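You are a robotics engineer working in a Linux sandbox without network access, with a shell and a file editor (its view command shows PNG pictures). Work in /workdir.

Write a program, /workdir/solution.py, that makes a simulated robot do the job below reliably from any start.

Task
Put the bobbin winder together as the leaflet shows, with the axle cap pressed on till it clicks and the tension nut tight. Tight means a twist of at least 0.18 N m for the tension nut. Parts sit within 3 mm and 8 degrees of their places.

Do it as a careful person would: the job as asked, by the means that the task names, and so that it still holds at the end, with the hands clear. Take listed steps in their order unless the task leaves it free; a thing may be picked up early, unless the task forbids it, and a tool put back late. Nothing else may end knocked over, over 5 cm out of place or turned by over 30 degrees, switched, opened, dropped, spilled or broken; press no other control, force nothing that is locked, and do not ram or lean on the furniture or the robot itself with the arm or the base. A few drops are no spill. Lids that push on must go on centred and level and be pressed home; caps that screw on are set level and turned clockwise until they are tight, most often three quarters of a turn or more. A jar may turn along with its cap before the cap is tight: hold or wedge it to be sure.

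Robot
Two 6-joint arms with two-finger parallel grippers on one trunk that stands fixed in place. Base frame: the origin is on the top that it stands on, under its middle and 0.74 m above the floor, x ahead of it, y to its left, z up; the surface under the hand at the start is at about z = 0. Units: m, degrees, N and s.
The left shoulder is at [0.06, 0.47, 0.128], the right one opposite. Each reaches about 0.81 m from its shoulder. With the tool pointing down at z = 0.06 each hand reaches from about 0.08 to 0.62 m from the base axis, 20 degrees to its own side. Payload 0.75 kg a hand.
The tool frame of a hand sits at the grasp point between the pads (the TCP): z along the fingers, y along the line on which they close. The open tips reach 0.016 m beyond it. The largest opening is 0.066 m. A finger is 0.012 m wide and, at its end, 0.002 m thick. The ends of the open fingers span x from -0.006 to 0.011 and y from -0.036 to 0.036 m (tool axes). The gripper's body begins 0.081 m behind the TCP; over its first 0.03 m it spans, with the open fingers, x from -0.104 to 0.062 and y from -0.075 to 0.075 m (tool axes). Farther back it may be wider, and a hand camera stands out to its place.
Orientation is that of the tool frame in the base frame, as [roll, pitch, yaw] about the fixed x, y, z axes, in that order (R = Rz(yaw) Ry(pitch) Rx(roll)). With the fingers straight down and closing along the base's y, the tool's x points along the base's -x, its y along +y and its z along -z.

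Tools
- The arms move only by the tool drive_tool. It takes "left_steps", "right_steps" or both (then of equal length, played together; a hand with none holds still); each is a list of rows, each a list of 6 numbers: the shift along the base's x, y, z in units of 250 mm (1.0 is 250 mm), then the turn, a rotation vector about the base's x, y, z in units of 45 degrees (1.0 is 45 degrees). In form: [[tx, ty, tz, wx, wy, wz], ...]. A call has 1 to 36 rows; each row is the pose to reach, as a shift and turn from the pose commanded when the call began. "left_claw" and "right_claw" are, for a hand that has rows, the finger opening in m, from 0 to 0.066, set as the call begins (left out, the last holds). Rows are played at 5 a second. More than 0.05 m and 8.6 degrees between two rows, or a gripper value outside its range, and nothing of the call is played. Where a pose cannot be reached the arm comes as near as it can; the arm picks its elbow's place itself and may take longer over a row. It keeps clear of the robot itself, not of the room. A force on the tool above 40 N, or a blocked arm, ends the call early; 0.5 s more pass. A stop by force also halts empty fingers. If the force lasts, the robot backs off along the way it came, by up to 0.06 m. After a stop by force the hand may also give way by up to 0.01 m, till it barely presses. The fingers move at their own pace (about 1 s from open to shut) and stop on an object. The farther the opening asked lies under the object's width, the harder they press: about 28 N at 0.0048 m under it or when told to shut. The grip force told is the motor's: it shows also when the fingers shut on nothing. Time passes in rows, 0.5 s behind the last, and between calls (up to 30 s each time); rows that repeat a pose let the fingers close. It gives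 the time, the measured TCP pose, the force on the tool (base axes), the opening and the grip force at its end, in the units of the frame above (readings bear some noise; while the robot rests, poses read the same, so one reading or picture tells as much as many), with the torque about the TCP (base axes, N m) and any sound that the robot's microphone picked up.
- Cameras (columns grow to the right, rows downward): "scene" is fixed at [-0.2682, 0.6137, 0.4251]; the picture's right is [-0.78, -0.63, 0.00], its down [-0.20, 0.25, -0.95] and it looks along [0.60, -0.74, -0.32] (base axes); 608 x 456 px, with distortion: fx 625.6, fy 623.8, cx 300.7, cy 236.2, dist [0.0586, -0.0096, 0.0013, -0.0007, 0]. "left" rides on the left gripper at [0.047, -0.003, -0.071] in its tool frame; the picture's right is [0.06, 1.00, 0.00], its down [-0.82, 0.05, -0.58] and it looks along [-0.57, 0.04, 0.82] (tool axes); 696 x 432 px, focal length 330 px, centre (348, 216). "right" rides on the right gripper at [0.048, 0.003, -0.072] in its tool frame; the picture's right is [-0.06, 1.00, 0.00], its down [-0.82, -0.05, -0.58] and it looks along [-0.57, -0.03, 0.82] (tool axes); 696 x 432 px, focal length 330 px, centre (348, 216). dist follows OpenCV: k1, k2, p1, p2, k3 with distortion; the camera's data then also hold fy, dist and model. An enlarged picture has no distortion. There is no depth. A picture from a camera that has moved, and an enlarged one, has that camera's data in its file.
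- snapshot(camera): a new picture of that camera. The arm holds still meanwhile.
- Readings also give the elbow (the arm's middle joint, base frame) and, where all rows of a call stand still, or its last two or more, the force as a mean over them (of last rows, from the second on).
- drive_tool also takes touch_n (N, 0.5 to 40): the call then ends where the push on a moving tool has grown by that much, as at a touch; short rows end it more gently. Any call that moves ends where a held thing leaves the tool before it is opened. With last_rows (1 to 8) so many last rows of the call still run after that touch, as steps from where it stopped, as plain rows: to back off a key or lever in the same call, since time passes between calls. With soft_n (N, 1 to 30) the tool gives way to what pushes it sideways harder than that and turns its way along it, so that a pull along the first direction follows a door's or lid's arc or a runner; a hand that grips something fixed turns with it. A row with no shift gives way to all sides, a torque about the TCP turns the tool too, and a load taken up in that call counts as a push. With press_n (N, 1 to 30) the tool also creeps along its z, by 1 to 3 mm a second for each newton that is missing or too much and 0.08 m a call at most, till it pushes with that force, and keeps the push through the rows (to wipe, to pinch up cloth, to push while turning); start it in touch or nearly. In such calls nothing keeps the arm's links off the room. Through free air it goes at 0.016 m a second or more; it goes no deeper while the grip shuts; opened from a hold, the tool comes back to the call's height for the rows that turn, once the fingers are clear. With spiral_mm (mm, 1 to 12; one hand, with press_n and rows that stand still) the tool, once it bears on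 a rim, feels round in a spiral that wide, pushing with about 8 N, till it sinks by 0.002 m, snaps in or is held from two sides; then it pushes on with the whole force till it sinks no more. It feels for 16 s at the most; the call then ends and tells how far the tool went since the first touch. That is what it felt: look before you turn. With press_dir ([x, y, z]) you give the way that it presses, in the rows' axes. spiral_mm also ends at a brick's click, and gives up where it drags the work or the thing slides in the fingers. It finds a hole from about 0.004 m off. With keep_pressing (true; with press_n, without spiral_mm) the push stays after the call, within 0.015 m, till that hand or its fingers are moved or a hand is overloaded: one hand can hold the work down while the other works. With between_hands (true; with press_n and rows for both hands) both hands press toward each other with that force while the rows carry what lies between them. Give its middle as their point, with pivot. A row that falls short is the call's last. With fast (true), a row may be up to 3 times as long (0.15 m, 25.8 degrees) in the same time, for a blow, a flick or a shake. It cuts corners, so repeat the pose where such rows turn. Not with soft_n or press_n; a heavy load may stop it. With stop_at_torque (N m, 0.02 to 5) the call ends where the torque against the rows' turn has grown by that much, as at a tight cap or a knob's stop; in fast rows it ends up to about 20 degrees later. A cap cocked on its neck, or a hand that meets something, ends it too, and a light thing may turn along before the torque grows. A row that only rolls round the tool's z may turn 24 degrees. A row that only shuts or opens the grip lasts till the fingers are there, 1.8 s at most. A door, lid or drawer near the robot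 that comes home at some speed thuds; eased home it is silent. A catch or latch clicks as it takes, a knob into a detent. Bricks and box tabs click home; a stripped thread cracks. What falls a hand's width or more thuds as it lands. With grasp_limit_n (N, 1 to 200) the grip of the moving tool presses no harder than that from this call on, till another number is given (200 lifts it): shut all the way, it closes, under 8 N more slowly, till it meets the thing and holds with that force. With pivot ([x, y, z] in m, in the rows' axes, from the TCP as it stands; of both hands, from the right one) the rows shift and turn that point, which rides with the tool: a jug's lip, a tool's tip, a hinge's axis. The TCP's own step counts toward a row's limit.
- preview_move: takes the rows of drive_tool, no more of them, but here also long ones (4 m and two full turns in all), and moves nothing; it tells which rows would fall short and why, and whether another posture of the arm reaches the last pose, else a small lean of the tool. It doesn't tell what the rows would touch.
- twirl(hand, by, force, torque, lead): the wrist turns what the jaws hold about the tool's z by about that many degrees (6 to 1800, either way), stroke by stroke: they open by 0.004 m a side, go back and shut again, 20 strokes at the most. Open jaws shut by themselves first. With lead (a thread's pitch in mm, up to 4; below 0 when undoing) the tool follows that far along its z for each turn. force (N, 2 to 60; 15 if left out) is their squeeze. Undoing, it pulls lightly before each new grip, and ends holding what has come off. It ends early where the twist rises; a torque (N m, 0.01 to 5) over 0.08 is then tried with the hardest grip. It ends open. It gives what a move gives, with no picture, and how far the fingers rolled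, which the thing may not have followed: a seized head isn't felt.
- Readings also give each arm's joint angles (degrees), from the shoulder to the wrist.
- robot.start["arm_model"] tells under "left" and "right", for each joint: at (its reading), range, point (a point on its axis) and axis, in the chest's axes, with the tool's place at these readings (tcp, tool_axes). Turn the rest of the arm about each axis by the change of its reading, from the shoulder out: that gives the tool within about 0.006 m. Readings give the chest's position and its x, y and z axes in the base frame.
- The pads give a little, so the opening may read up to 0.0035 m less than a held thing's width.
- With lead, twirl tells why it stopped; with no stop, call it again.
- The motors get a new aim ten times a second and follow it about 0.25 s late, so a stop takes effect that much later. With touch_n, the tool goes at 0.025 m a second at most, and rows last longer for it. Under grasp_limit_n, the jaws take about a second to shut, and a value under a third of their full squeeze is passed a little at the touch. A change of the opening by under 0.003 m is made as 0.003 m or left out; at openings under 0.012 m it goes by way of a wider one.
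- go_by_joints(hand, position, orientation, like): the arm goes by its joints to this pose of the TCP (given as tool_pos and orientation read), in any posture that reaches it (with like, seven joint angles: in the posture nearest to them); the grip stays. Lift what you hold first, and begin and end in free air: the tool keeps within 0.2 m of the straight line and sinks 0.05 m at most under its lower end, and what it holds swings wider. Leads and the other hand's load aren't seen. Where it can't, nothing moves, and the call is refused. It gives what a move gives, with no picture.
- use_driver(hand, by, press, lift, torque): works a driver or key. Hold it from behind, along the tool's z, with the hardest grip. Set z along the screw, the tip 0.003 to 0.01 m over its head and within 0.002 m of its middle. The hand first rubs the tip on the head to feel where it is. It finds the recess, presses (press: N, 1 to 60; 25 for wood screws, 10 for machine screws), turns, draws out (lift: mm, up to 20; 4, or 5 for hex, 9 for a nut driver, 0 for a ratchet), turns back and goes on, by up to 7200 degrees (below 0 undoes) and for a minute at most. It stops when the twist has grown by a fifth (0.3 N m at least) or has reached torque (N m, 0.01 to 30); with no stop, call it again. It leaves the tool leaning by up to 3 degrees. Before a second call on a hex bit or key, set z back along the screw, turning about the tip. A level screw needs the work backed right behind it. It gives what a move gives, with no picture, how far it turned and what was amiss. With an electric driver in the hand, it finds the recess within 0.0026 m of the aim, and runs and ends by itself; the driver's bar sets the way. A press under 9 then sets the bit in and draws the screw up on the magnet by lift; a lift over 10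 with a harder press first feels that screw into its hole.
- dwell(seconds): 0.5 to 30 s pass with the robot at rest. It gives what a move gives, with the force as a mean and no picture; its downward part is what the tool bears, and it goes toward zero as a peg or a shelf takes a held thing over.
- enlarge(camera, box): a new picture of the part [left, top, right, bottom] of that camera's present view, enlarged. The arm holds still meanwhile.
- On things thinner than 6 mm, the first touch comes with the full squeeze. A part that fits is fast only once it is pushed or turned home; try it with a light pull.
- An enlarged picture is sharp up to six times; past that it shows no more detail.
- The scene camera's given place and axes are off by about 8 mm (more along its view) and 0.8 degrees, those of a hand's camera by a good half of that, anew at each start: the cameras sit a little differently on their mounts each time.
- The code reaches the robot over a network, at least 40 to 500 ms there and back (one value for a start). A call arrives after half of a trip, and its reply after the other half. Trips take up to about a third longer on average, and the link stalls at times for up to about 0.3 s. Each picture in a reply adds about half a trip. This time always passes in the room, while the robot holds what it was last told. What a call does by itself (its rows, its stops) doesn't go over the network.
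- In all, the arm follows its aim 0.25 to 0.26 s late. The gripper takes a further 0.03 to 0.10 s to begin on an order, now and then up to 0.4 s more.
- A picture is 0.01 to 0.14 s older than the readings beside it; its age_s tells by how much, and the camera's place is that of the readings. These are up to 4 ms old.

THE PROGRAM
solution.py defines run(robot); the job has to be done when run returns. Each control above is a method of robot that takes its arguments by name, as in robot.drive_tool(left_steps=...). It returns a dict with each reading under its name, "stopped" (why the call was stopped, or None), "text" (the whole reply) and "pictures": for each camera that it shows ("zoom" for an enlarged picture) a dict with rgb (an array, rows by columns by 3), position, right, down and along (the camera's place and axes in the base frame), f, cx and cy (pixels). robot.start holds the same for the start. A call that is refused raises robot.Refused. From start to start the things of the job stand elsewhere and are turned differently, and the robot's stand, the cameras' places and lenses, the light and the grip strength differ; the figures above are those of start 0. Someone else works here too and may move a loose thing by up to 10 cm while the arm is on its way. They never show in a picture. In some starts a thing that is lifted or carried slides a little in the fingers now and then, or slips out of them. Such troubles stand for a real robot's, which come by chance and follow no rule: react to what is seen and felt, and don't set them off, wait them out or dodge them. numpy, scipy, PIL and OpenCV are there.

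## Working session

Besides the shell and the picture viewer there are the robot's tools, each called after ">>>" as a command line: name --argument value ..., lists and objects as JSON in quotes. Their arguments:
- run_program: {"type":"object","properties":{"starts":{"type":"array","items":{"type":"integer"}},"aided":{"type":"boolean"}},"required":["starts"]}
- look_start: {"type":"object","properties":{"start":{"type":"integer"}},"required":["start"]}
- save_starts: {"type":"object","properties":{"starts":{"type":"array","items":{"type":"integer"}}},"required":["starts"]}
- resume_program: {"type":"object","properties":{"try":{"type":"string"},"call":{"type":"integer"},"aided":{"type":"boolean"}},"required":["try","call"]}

Start 0 reads:
clock: 0.0
left_tool_pos: [0.3428, 0.0811, 0.2406]
left_orientation: [178.9, -0.9, 179.5]
left_ft_force: [-0.5, 0.2, 0.5]
left_wrist_torque: [0.0, -0.02, 0.0]
left_finger_gap: 0.0659
left_grasp_force: 0.0
left_joint angles: [54.0, 28.7, 0.0, 46.3, 0.1, 106.4, 53.4]
left_elbow: [0.175, 0.311, 0.363]
right_tool_pos: [0.3178, -0.1545, 0.2696]
right_orientation: [-179.1, -0.8, -179.7]
right_ft_force: [-0.3, 0.0, 0.1]
right_wrist_torque: [0.01, -0.04, 0.0]
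right_finger_gap: 0.0659
right_grasp_force: 0.0
right_joint angles: [50.7, 11.3, 0.0, 67.4, 0.1, 102.5, 50.4]
right_elbow: [0.134, -0.3788, 0.4099]
chest position: [0.0001, 0.0, 0.1279]
chest axes: [[1.0, 0.0004, 0.0], [-0.0004, 1.0, 0.0], [0.0, 0.0, 1.0]]
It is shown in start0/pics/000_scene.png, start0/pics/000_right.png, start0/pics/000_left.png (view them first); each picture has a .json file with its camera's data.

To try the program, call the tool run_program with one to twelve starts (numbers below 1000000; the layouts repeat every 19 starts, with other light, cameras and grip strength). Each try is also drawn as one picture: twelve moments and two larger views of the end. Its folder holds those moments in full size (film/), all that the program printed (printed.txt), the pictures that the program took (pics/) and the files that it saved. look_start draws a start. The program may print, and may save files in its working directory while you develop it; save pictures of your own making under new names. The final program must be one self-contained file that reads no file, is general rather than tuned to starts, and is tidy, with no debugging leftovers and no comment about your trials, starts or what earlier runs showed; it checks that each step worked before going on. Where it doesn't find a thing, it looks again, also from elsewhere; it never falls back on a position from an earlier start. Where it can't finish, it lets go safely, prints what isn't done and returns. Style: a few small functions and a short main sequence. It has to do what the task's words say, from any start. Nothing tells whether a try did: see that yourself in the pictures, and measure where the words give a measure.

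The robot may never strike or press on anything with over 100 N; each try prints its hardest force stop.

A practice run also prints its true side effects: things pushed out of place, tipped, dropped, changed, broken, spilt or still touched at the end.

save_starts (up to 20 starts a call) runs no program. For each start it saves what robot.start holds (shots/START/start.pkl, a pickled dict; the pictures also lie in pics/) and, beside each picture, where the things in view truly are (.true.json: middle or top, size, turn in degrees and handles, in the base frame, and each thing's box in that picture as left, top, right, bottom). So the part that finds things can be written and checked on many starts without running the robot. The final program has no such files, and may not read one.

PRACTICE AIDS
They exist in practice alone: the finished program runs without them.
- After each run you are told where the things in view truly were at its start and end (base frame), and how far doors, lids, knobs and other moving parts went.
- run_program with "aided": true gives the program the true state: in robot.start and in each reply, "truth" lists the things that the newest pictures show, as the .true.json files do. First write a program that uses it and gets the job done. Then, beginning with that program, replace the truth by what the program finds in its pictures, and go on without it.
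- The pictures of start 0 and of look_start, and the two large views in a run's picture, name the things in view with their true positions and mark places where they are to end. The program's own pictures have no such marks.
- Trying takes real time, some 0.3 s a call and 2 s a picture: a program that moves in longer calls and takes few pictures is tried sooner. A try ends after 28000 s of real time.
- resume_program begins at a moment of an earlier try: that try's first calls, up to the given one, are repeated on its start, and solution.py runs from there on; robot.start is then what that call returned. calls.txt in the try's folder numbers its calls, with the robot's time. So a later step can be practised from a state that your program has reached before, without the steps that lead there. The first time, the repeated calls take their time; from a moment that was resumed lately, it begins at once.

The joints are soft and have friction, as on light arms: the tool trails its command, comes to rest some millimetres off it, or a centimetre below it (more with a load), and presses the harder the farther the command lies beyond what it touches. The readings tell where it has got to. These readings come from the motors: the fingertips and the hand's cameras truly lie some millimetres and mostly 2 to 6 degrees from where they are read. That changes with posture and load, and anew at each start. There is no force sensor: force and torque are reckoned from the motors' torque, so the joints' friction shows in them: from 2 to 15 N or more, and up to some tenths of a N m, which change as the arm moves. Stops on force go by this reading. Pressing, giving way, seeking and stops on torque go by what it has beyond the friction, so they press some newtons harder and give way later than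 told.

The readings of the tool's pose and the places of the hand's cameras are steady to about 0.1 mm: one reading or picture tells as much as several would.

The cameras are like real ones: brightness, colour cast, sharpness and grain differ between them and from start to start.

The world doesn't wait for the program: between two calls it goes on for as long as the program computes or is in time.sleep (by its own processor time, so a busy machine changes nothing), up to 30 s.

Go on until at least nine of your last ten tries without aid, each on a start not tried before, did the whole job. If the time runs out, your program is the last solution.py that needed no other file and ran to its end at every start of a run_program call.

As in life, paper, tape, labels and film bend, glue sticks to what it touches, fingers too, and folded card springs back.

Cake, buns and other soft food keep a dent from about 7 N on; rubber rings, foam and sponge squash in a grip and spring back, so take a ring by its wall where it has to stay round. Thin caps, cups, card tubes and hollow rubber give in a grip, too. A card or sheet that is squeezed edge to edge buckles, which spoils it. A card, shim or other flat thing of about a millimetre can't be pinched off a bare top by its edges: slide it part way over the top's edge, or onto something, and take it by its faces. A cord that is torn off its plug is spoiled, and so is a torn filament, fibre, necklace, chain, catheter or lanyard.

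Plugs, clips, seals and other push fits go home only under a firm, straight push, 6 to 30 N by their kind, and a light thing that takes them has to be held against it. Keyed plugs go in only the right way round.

```bash
cd /workdir; ls -laR . | head -50; cat start0/pics/*.json; nproc; free -g; python3 -c "import cv2, scipy, numpy; print(cv2.__version__, scipy.__version__, numpy.__version__)"; pip list 2>/dev/null
```

```text
.:
total 16
drwxr-xr-x  4 agent agent 4096 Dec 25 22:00 .
drwxr-xr-x 22 root  root  4096 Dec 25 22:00 ..
drwxr-xr-x  2 agent agent 4096 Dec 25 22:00 pics
drwxr-xr-x  3 agent agent 4096 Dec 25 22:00 start0

./pics:
total 8
drwxr-xr-x 2 agent agent 4096 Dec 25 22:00 .
drwxr-xr-x 4 agent agent 4096 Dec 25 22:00 ..

./start0:
total 12
drwxr-xr-x 3 agent agent 4096 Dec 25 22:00 .
drwxr-xr-x 4 agent agent 4096 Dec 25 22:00 ..
drwxr-xr-x 2 agent agent 4096 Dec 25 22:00 pics

./start0/pics:
total 1072
drwxr-xr-x 2 agent agent   4096 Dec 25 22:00 .
drwxr-xr-x 3 agent agent   4096 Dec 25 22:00 ..
-rw-r--r-- 1 agent agent    196 Jan  1  1970 000_left.json
-rw-r--r-- 1 agent agent 354933 Jan  1  1970 000_left.png
-rw-r--r-- 1 agent agent    201 Jan  1  1970 000_right.json
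-rw-r--r-- 1 agent agent 342157 Jan  1  1970 000_right.png
-rw-r--r-- 1 agent agent    279 Jan  1  1970 000_scene.json
-rw-r--r-- 1 agent agent 373726 Jan  1  1970 000_scene.png
{"position": [0.2967, 0.077, 0.3118], "right": [-0.0514, 0.9985, 0.0214], "down": [0.826, 0.0305, 0.5629], "along": [0.5614, 0.0466, -0.8263], "f": 330.1, "cx": 348.0, "cy": 216.0, "age_s": 0.119}{"position": [0.2713, -0.1507, 0.3421], "right": [0.0541, 0.9984, -0.0161], "down": [0.8249, -0.0356, 0.5642], "along": [0.5627, -0.0438, -0.8254], "f": 330.1, "cx": 348.0, "cy": 216.0, "age_s": 0.116}{"position": [-0.2682, 0.6137, 0.4251], "right": [-0.7784, -0.6278, 0.0], "down": [-0.1986, 0.2463, -0.9486], "along": [0.5956, -0.7384, -0.3164], "f": 625.6, "cx": 300.7, "cy": 236.2, "fy": 623.8, "dist": [0.0586, -0.0096, 0.0013, -0.0007, 0], "model": "radial", "age_s": 0.113}2
               total        used        free      shared  buff/cache   available
Mem:               3           0           3           0           0           3
Swap:              0           0           0
4.12.0 1.16.1 2.3.5
```

View /workdir/start0/pics/000_scene.png

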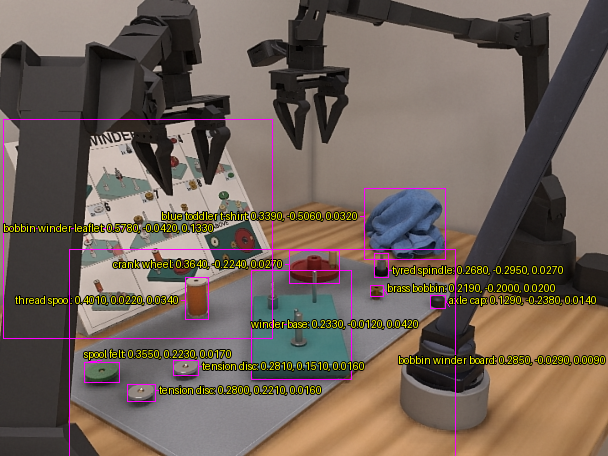

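View /workdir/start0/pics/000_right.png

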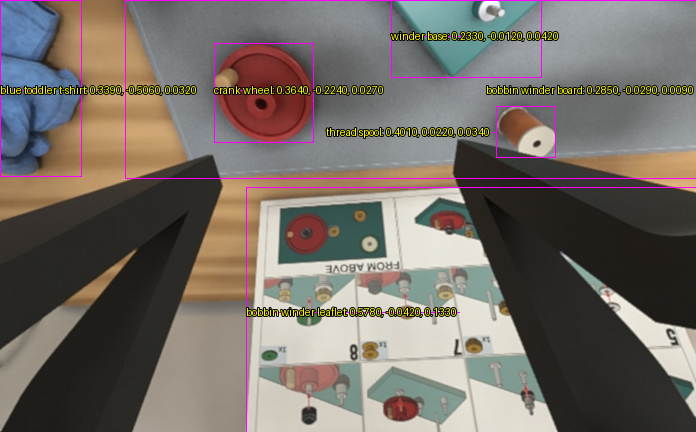

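View /workdir/start0/pics/000_left.png

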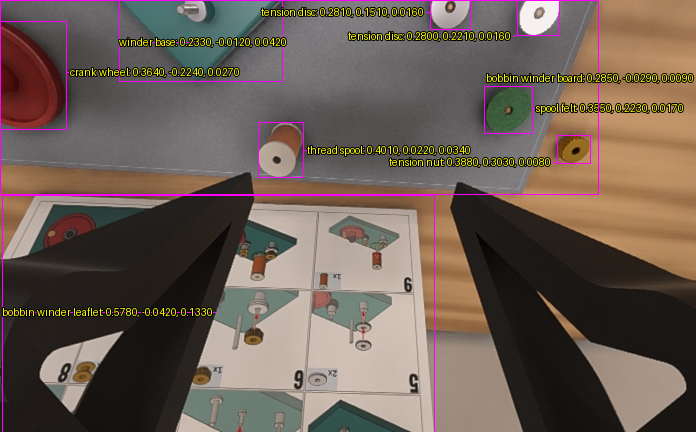

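>>> save_starts --starts '[0,1,2,3,4,5,6,7,8,9,10,11,12,13,14,15,16,17,18]'

```text
shots/0: start.pkl, pics/000_scene.true.json, pics/000_right.true.json, pics/000_left.true.json
shots/1: start.pkl, pics/000_scene.true.json, pics/000_right.true.json, pics/000_left.true.json
shots/2: start.pkl, pics/000_scene.true.json, pics/000_right.true.json, pics/000_left.true.json
shots/3: start.pkl, pics/000_scene.true.json, pics/000_right.true.json, pics/000_left.true.json
shots/4: start.pkl, pics/000_scene.true.json, pics/000_right.true.json, pics/000_left.true.json
shots/5: start.pkl, pics/000_scene.true.json, pics/000_right.true.json, pics/000_left.true.json
shots/6: start.pkl, pics/000_scene.true.json, pics/000_right.true.json, pics/000_left.true.json
shots/7: start.pkl, pics/000_scene.true.json, pics/000_right.true.json, pics/000_left.true.json
shots/8: start.pkl, pics/000_scene.true.json, pics/000_right.true.json, pics/000_left.true.json
shots/9: start.pkl, pics/000_scene.true.json, pics/000_right.true.json, pics/000_left.true.json
shots/10: start.pkl, pics/000_scene.true.json, pics/000_right.true.json, pics/000_left.true.json
shots/11: start.pkl, pics/000_scene.true.json, pics/000_right.true.json, pics/000_left.true.json
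shots/12: start.pkl, pics/000_scene.true.json, pics/000_right.true.json, pics/000_left.true.json
shots/13: start.pkl, pics/000_scene.true.json, pics/000_right.true.json, pics/000_left.true.json
shots/14: start.pkl, pics/000_scene.true.json, pics/000_right.true.json, pics/000_left.true.json
shots/15: start.pkl, pics/000_scene.true.json, pics/000_right.true.json, pics/000_left.true.json
shots/16: start.pkl, pics/000_scene.true.json, pics/000_right.true.json, pics/000_left.true.json
shots/17: start.pkl, pics/000_scene.true.json, pics/000_right.true.json, pics/000_left.true.json
shots/18: start.pkl, pics/000_scene.true.json, pics/000_right.true.json, pics/000_left.true.json
```

>>> look_start --start 1

```text
clock: 0.0
left_tool_pos: [0.3398, 0.2437, 0.2216]
left_orientation: [179.2, -0.9, 179.8]
left_ft_force: [0.3, 0.0, -0.1]
left_wrist_torque: [0.03, 0.03, 0.0]
left_finger_gap: 0.0661
left_grasp_force: 0.1
left_joint angles: [39.0, 0.8, 0.0, 90.3, 0.0, 90.1, 38.7]
left_elbow: [0.1099, 0.4299, 0.4268]
right_tool_pos: [0.3427, -0.078, 0.2198]
right_orientation: [-179.0, -0.8, -179.5]
right_ft_force: [1.2, -0.1, -0.7]
right_wrist_torque: [-0.02, -0.04, 0.02]
right_finger_gap: 0.0661
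right_grasp_force: 0.1
right_joint angles: [54.2, 27.8, 0.0, 51.9, 0.1, 101.6, 53.6]
right_elbow: [0.173, -0.3141, 0.3661]
chest position: [-0.0002, -0.0, 0.1281]
chest axes: [[1.0, 0.0, 0.0], [0.0, 1.0, 0.0], [0.0, 0.0, 1.0]]
pictures: runs/002_start1/pics/000_scene.png, runs/002_start1/pics/000_right.png, runs/002_start1/pics/000_left.png
```

```bash
cd /workdir; ls shots/0 shots/0/pics; cat shots/0/pics/000_scene.true.json; echo; python3 -c "
import pickle,pprint
d=pickle.load(open('shots/0/start.pkl','rb'))
for k,v in d.items():
    if k=='pictures':
        for c,p in v.items(): print(c,{a:(b if a!='rgb' else b.shape) for a,b in p.items()})
    else: print(k, ':', v)
"
```

```text
shots/0:
pics
start.pkl

shots/0/pics:
000_left.json
000_left.png
000_left.true.json
000_right.json
000_right.png
000_right.true.json
000_scene.json
000_scene.png
000_scene.true.json
{"time_s": 0.0, "things": [{"name": "winder base", "centre": [0.233, -0.012, 0.042], "size": [0.22, 0.125, 0.072], "yaw": 132.0, "tilt": 0, "foot_top_z": [0.006, 0.078], "box": [251, 270, 351, 379]}, {"name": "crank wheel", "centre": [0.364, -0.224, 0.027], "size": [0.09, 0.09, 0.042], "yaw": -129.0, "tilt": 0, "foot_top_z": [0.006, 0.048], "box": [289, 250, 339, 283]}, {"name": "tyred spindle", "centre": [0.268, -0.295, 0.027], "size": [0.025, 0.025, 0.041], "yaw": 55.0, "tilt": 0, "foot_top_z": [0.006, 0.047], "box": [374, 253, 388, 277]}, {"name": "brass bobbin", "centre": [0.219, -0.2, 0.02], "size": [0.02, 0.019, 0.012], "yaw": -89.0, "tilt": 0, "foot_top_z": [0.014, 0.026], "box": [370, 285, 383, 296]}, {"name": "tension disc", "centre": [0.28, 0.221, 0.016], "size": [0.03, 0.029, 0.004], "yaw": -89.0, "tilt": 0, "foot_top_z": [0.014, 0.018], "box": [127, 384, 155, 401]}, {"name": "tension disc", "centre":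 [0.281, 0.151, 0.016], "size": [0.03, 0.029, 0.004], "yaw": -89.0, "tilt": 0, "foot_top_z": [0.014, 0.018], "box": [173, 360, 198, 375]}, {"name": "spool felt", "centre": [0.355, 0.223, 0.017], "size": [0.04, 0.038, 0.005], "yaw": -89.0, "tilt": 0, "foot_top_z": [0.014, 0.019], "box": [84, 362, 119, 382]}, {"name": "thread spool", "centre": [0.401, 0.022, 0.034], "size": [0.031, 0.029, 0.056], "yaw": -130.0, "tilt": 0, "foot_top_z": [0.006, 0.062], "box": [185, 277, 208, 319]}, {"name": "axle cap", "centre": [0.129, -0.238, 0.014], "size": [0.022, 0.022, 0.016], "yaw": 19.0, "tilt": 0, "foot_top_z": [0.006, 0.022], "box": [430, 295, 445, 308]}, {"name": "tension nut", "centre": [0.388, 0.303, 0.008], "size": [0.026, 0.026, 0.015], "yaw": 83.0, "tilt": 0, "foot_top_z": [0.0, 0.015]}, {"name": "bobbin winder board", "centre": [0.285, -0.029, 0.009], "size": [0.6, 0.33, 0.018], "yaw": -89.0, "tilt": 0, "foot_top_z": [0.0, 0.018], "box": [69, 249, 455, 477]}, {"name": "bobbin winder leaflet", "centre": [0.578, -0.042, 0.133], "size": [0.42, 0.193, 0.265], "yaw": -88.0, "tilt": 0, "foot_top_z": [0.0, 0.265], "box": [3, 119, 272, 338]}, {"name": "blue toddler t-shirt", "centre": [0.339, -0.506, 0.032], "corners": [[0.24, -0.471, 0.002], [0.41, -0.606, 0.004], [0.44, -0.557, 0.004], [0.292, -0.389, 0.008]], "top_z": 0.111, "own_corners": [[0.418, -0.501, 0.001], [0.346, -0.51, 0.001], [0.29, -0.408, 0.001], [0.394, -0.583, 0.001]], "lies_open": 0.2, "neck": [0.255, -0.483, 0.005], "box": [364, 188, 445, 259]}]}
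stopped : None
text : clock: 0.0
left_tool_pos: [0.3428, 0.0811, 0.2406]
left_orientation: [178.9, -0.9, 179.5]
left_ft_force: [-0.5, 0.2, 0.5]
left_wrist_torque: [0.0, -0.02, 0.0]
left_finger_gap: 0.0659
left_grasp_force: 0.0
left_joint angles: [54.0, 28.7, 0.0, 46.3, 0.1, 106.4, 53.4]
left_elbow: [0.175, 0.311, 0.363]
right_tool_pos: [0.3178, -0.1545, 0.2696]
right_orientation: [-179.1, -0.8, -179.7]
right_ft_force: [-0.3, 0.0, 0.1]
right_wrist_torque: [0.01, -0.04, 0.0]
right_finger_gap: 0.0659
right_grasp_force: 0.0
right_joint angles: [50.7, 11.3, 0.0, 67.4, 0.1, 102.5, 50.4]
right_elbow: [0.134, -0.3788, 0.4099]
chest position: [0.0001, 0.0, 0.1279]
chest axes: [[1.0, 0.0004, 0.0], [-0.0004, 1.0, 0.0], [0.0, 0.0, 1.0]]
clock : 0.0
left_tool_pos : [0.3428, 0.0811, 0.2406]
left_orientation : [178.9, -0.9, 179.5]
left_ft_force : [-0.5, 0.2, 0.5]
left_wrist_torque : [0.0, -0.02, 0.0]
left_finger_gap : 0.0659
left_grasp_force : 0.0
left_joint angles : [54.0, 28.7, 0.0, 46.3, 0.1, 106.4, 53.4]
left_elbow : [0.175, 0.311, 0.363]
right_tool_pos : [0.3178, -0.1545, 0.2696]
right_orientation : [-179.1, -0.8, -179.7]
right_ft_force : [-0.3, 0.0, 0.1]
right_wrist_torque : [0.01, -0.04, 0.0]
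right_finger_gap : 0.0659
right_grasp_force : 0.0
right_joint angles : [50.7, 11.3, 0.0, 67.4, 0.1, 102.5, 50.4]
right_elbow : [0.134, -0.3788, 0.4099]
chest position : [0.0001, 0.0, 0.1279]
chest axes : [[1.0, 0.0004, 0.0], [-0.0004, 1.0, 0.0], [0.0, 0.0, 1.0]]
scene {'position': array([-0.2682,  0.6137,  0.4251]), 'right': array([-0.7784, -0.6278,  0.    ]), 'down': array([-0.1986,  0.2463, -0.9486]), 'along': array([ 0.5956, -0.7384, -0.3164]), 'f': 625.6, 'cx': 300.7, 'cy': 236.2, 'fy': 623.8, 'dist': array([ 0.0586, -0.0096,  0.0013, -0.0007,  0.    ]), 'model': 'radial', 'age_s': 0.113, 'rgb': (456, 608, 3)}
right {'position': array([ 0.2713, -0.1507,  0.3421]), 'right': array([ 0.0541,  0.9984, -0.0161]), 'down': array([ 0.8249, -0.0356,  0.5642]), 'along': array([ 0.5627, -0.0438, -0.8254]), 'f': 330.1, 'cx': 348.0, 'cy': 216.0, 'age_s': 0.116, 'rgb': (432, 696, 3)}
left {'position': array([0.2967, 0.077 , 0.3118]), 'right': array([-0.0514,  0.9985,  0.0214]), 'down': array([0.826 , 0.0305, 0.5629]), 'along': array([ 0.5614,  0.0466, -0.8263]), 'f': 330.1, 'cx': 348.0, 'cy': 216.0, 'age_s': 0.119, 'rgb': (432, 696, 3)}
arm_model : {'left': {'at': [53.96, 28.69, 0.0, 46.33, 0.07, 106.45, 53.42], 'range': [[-175.0, 175.0], [-104.0, 70.0], [0.0, 0.0], [2.0, 178.0], [-175.0, 175.0], [-105.0, 126.0], [-175.0, 175.0]], 'point': [[0.06, 0.47, -0.048], [0.06, 0.47, 0.0], [0.06, 0.47, 0.0], [0.1755, 0.3113, 0.2346], [0.2892, 0.1551, 0.2863], [0.346, 0.077, 0.3121], [0.3443, 0.0791, 0.2074]], 'axis': [[0.0, 0.0, -1.0], [0.8086, 0.5884, 0.0], [0.0, 0.0, 0.0], [0.8086, 0.5884, 0.0], [-0.5684, 0.7811, -0.2584], [0.8088, 0.5881, -0.0012], [0.016, -0.02, 0.9997]], 'slides': [False, False, False, False, False, False, False], 'tcp': [0.3429, 0.081, 0.1125], 'tool_axes': [[-0.9998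, 0.0087, 0.0154], [0.009, 0.9998, 0.0199], [-0.0152, 0.02, -0.9997]]}, 'right': {'at': [50.72, 11.33, 0.0, 67.38, 0.06, 102.53, 50.4], 'range': [[-175.0, 175.0], [-104.0, 70.0], [0.0, 0.0], [2.0, 178.0], [-175.0, 175.0], [-105.0, 126.0], [-175.0, 175.0]], 'point': [[0.06, -0.47, -0.048], [0.06, -0.47, 0.0], [0.06, -0.47, 0.0], [0.1343, -0.3792, 0.2825], [0.2584, -0.2274, 0.3217], [0.3205, -0.1514, 0.3412], [0.319, -0.1531, 0.2365]], 'axis': [[0.0, 0.0, 1.0], [-0.7741, 0.6331, 0.0], [0.0, 0.0, 0.0], [-0.7741, 0.6331, 0.0], [0.6208, 0.7591, 0.1958], [-0.7742, 0.6329, 0.0011], [-0.0145, -0.016, -0.9998]], 'slides': [False, False, False, False, False, False, False], 'tcp': [0.3177, -0.1546, 0.1415], 'tool_axes': [[-0.9999, -0.005, 0.0138], [-0.0053, 0.9999, -0.0159], [-0.0137, -0.016, -0.9998]]}}
```

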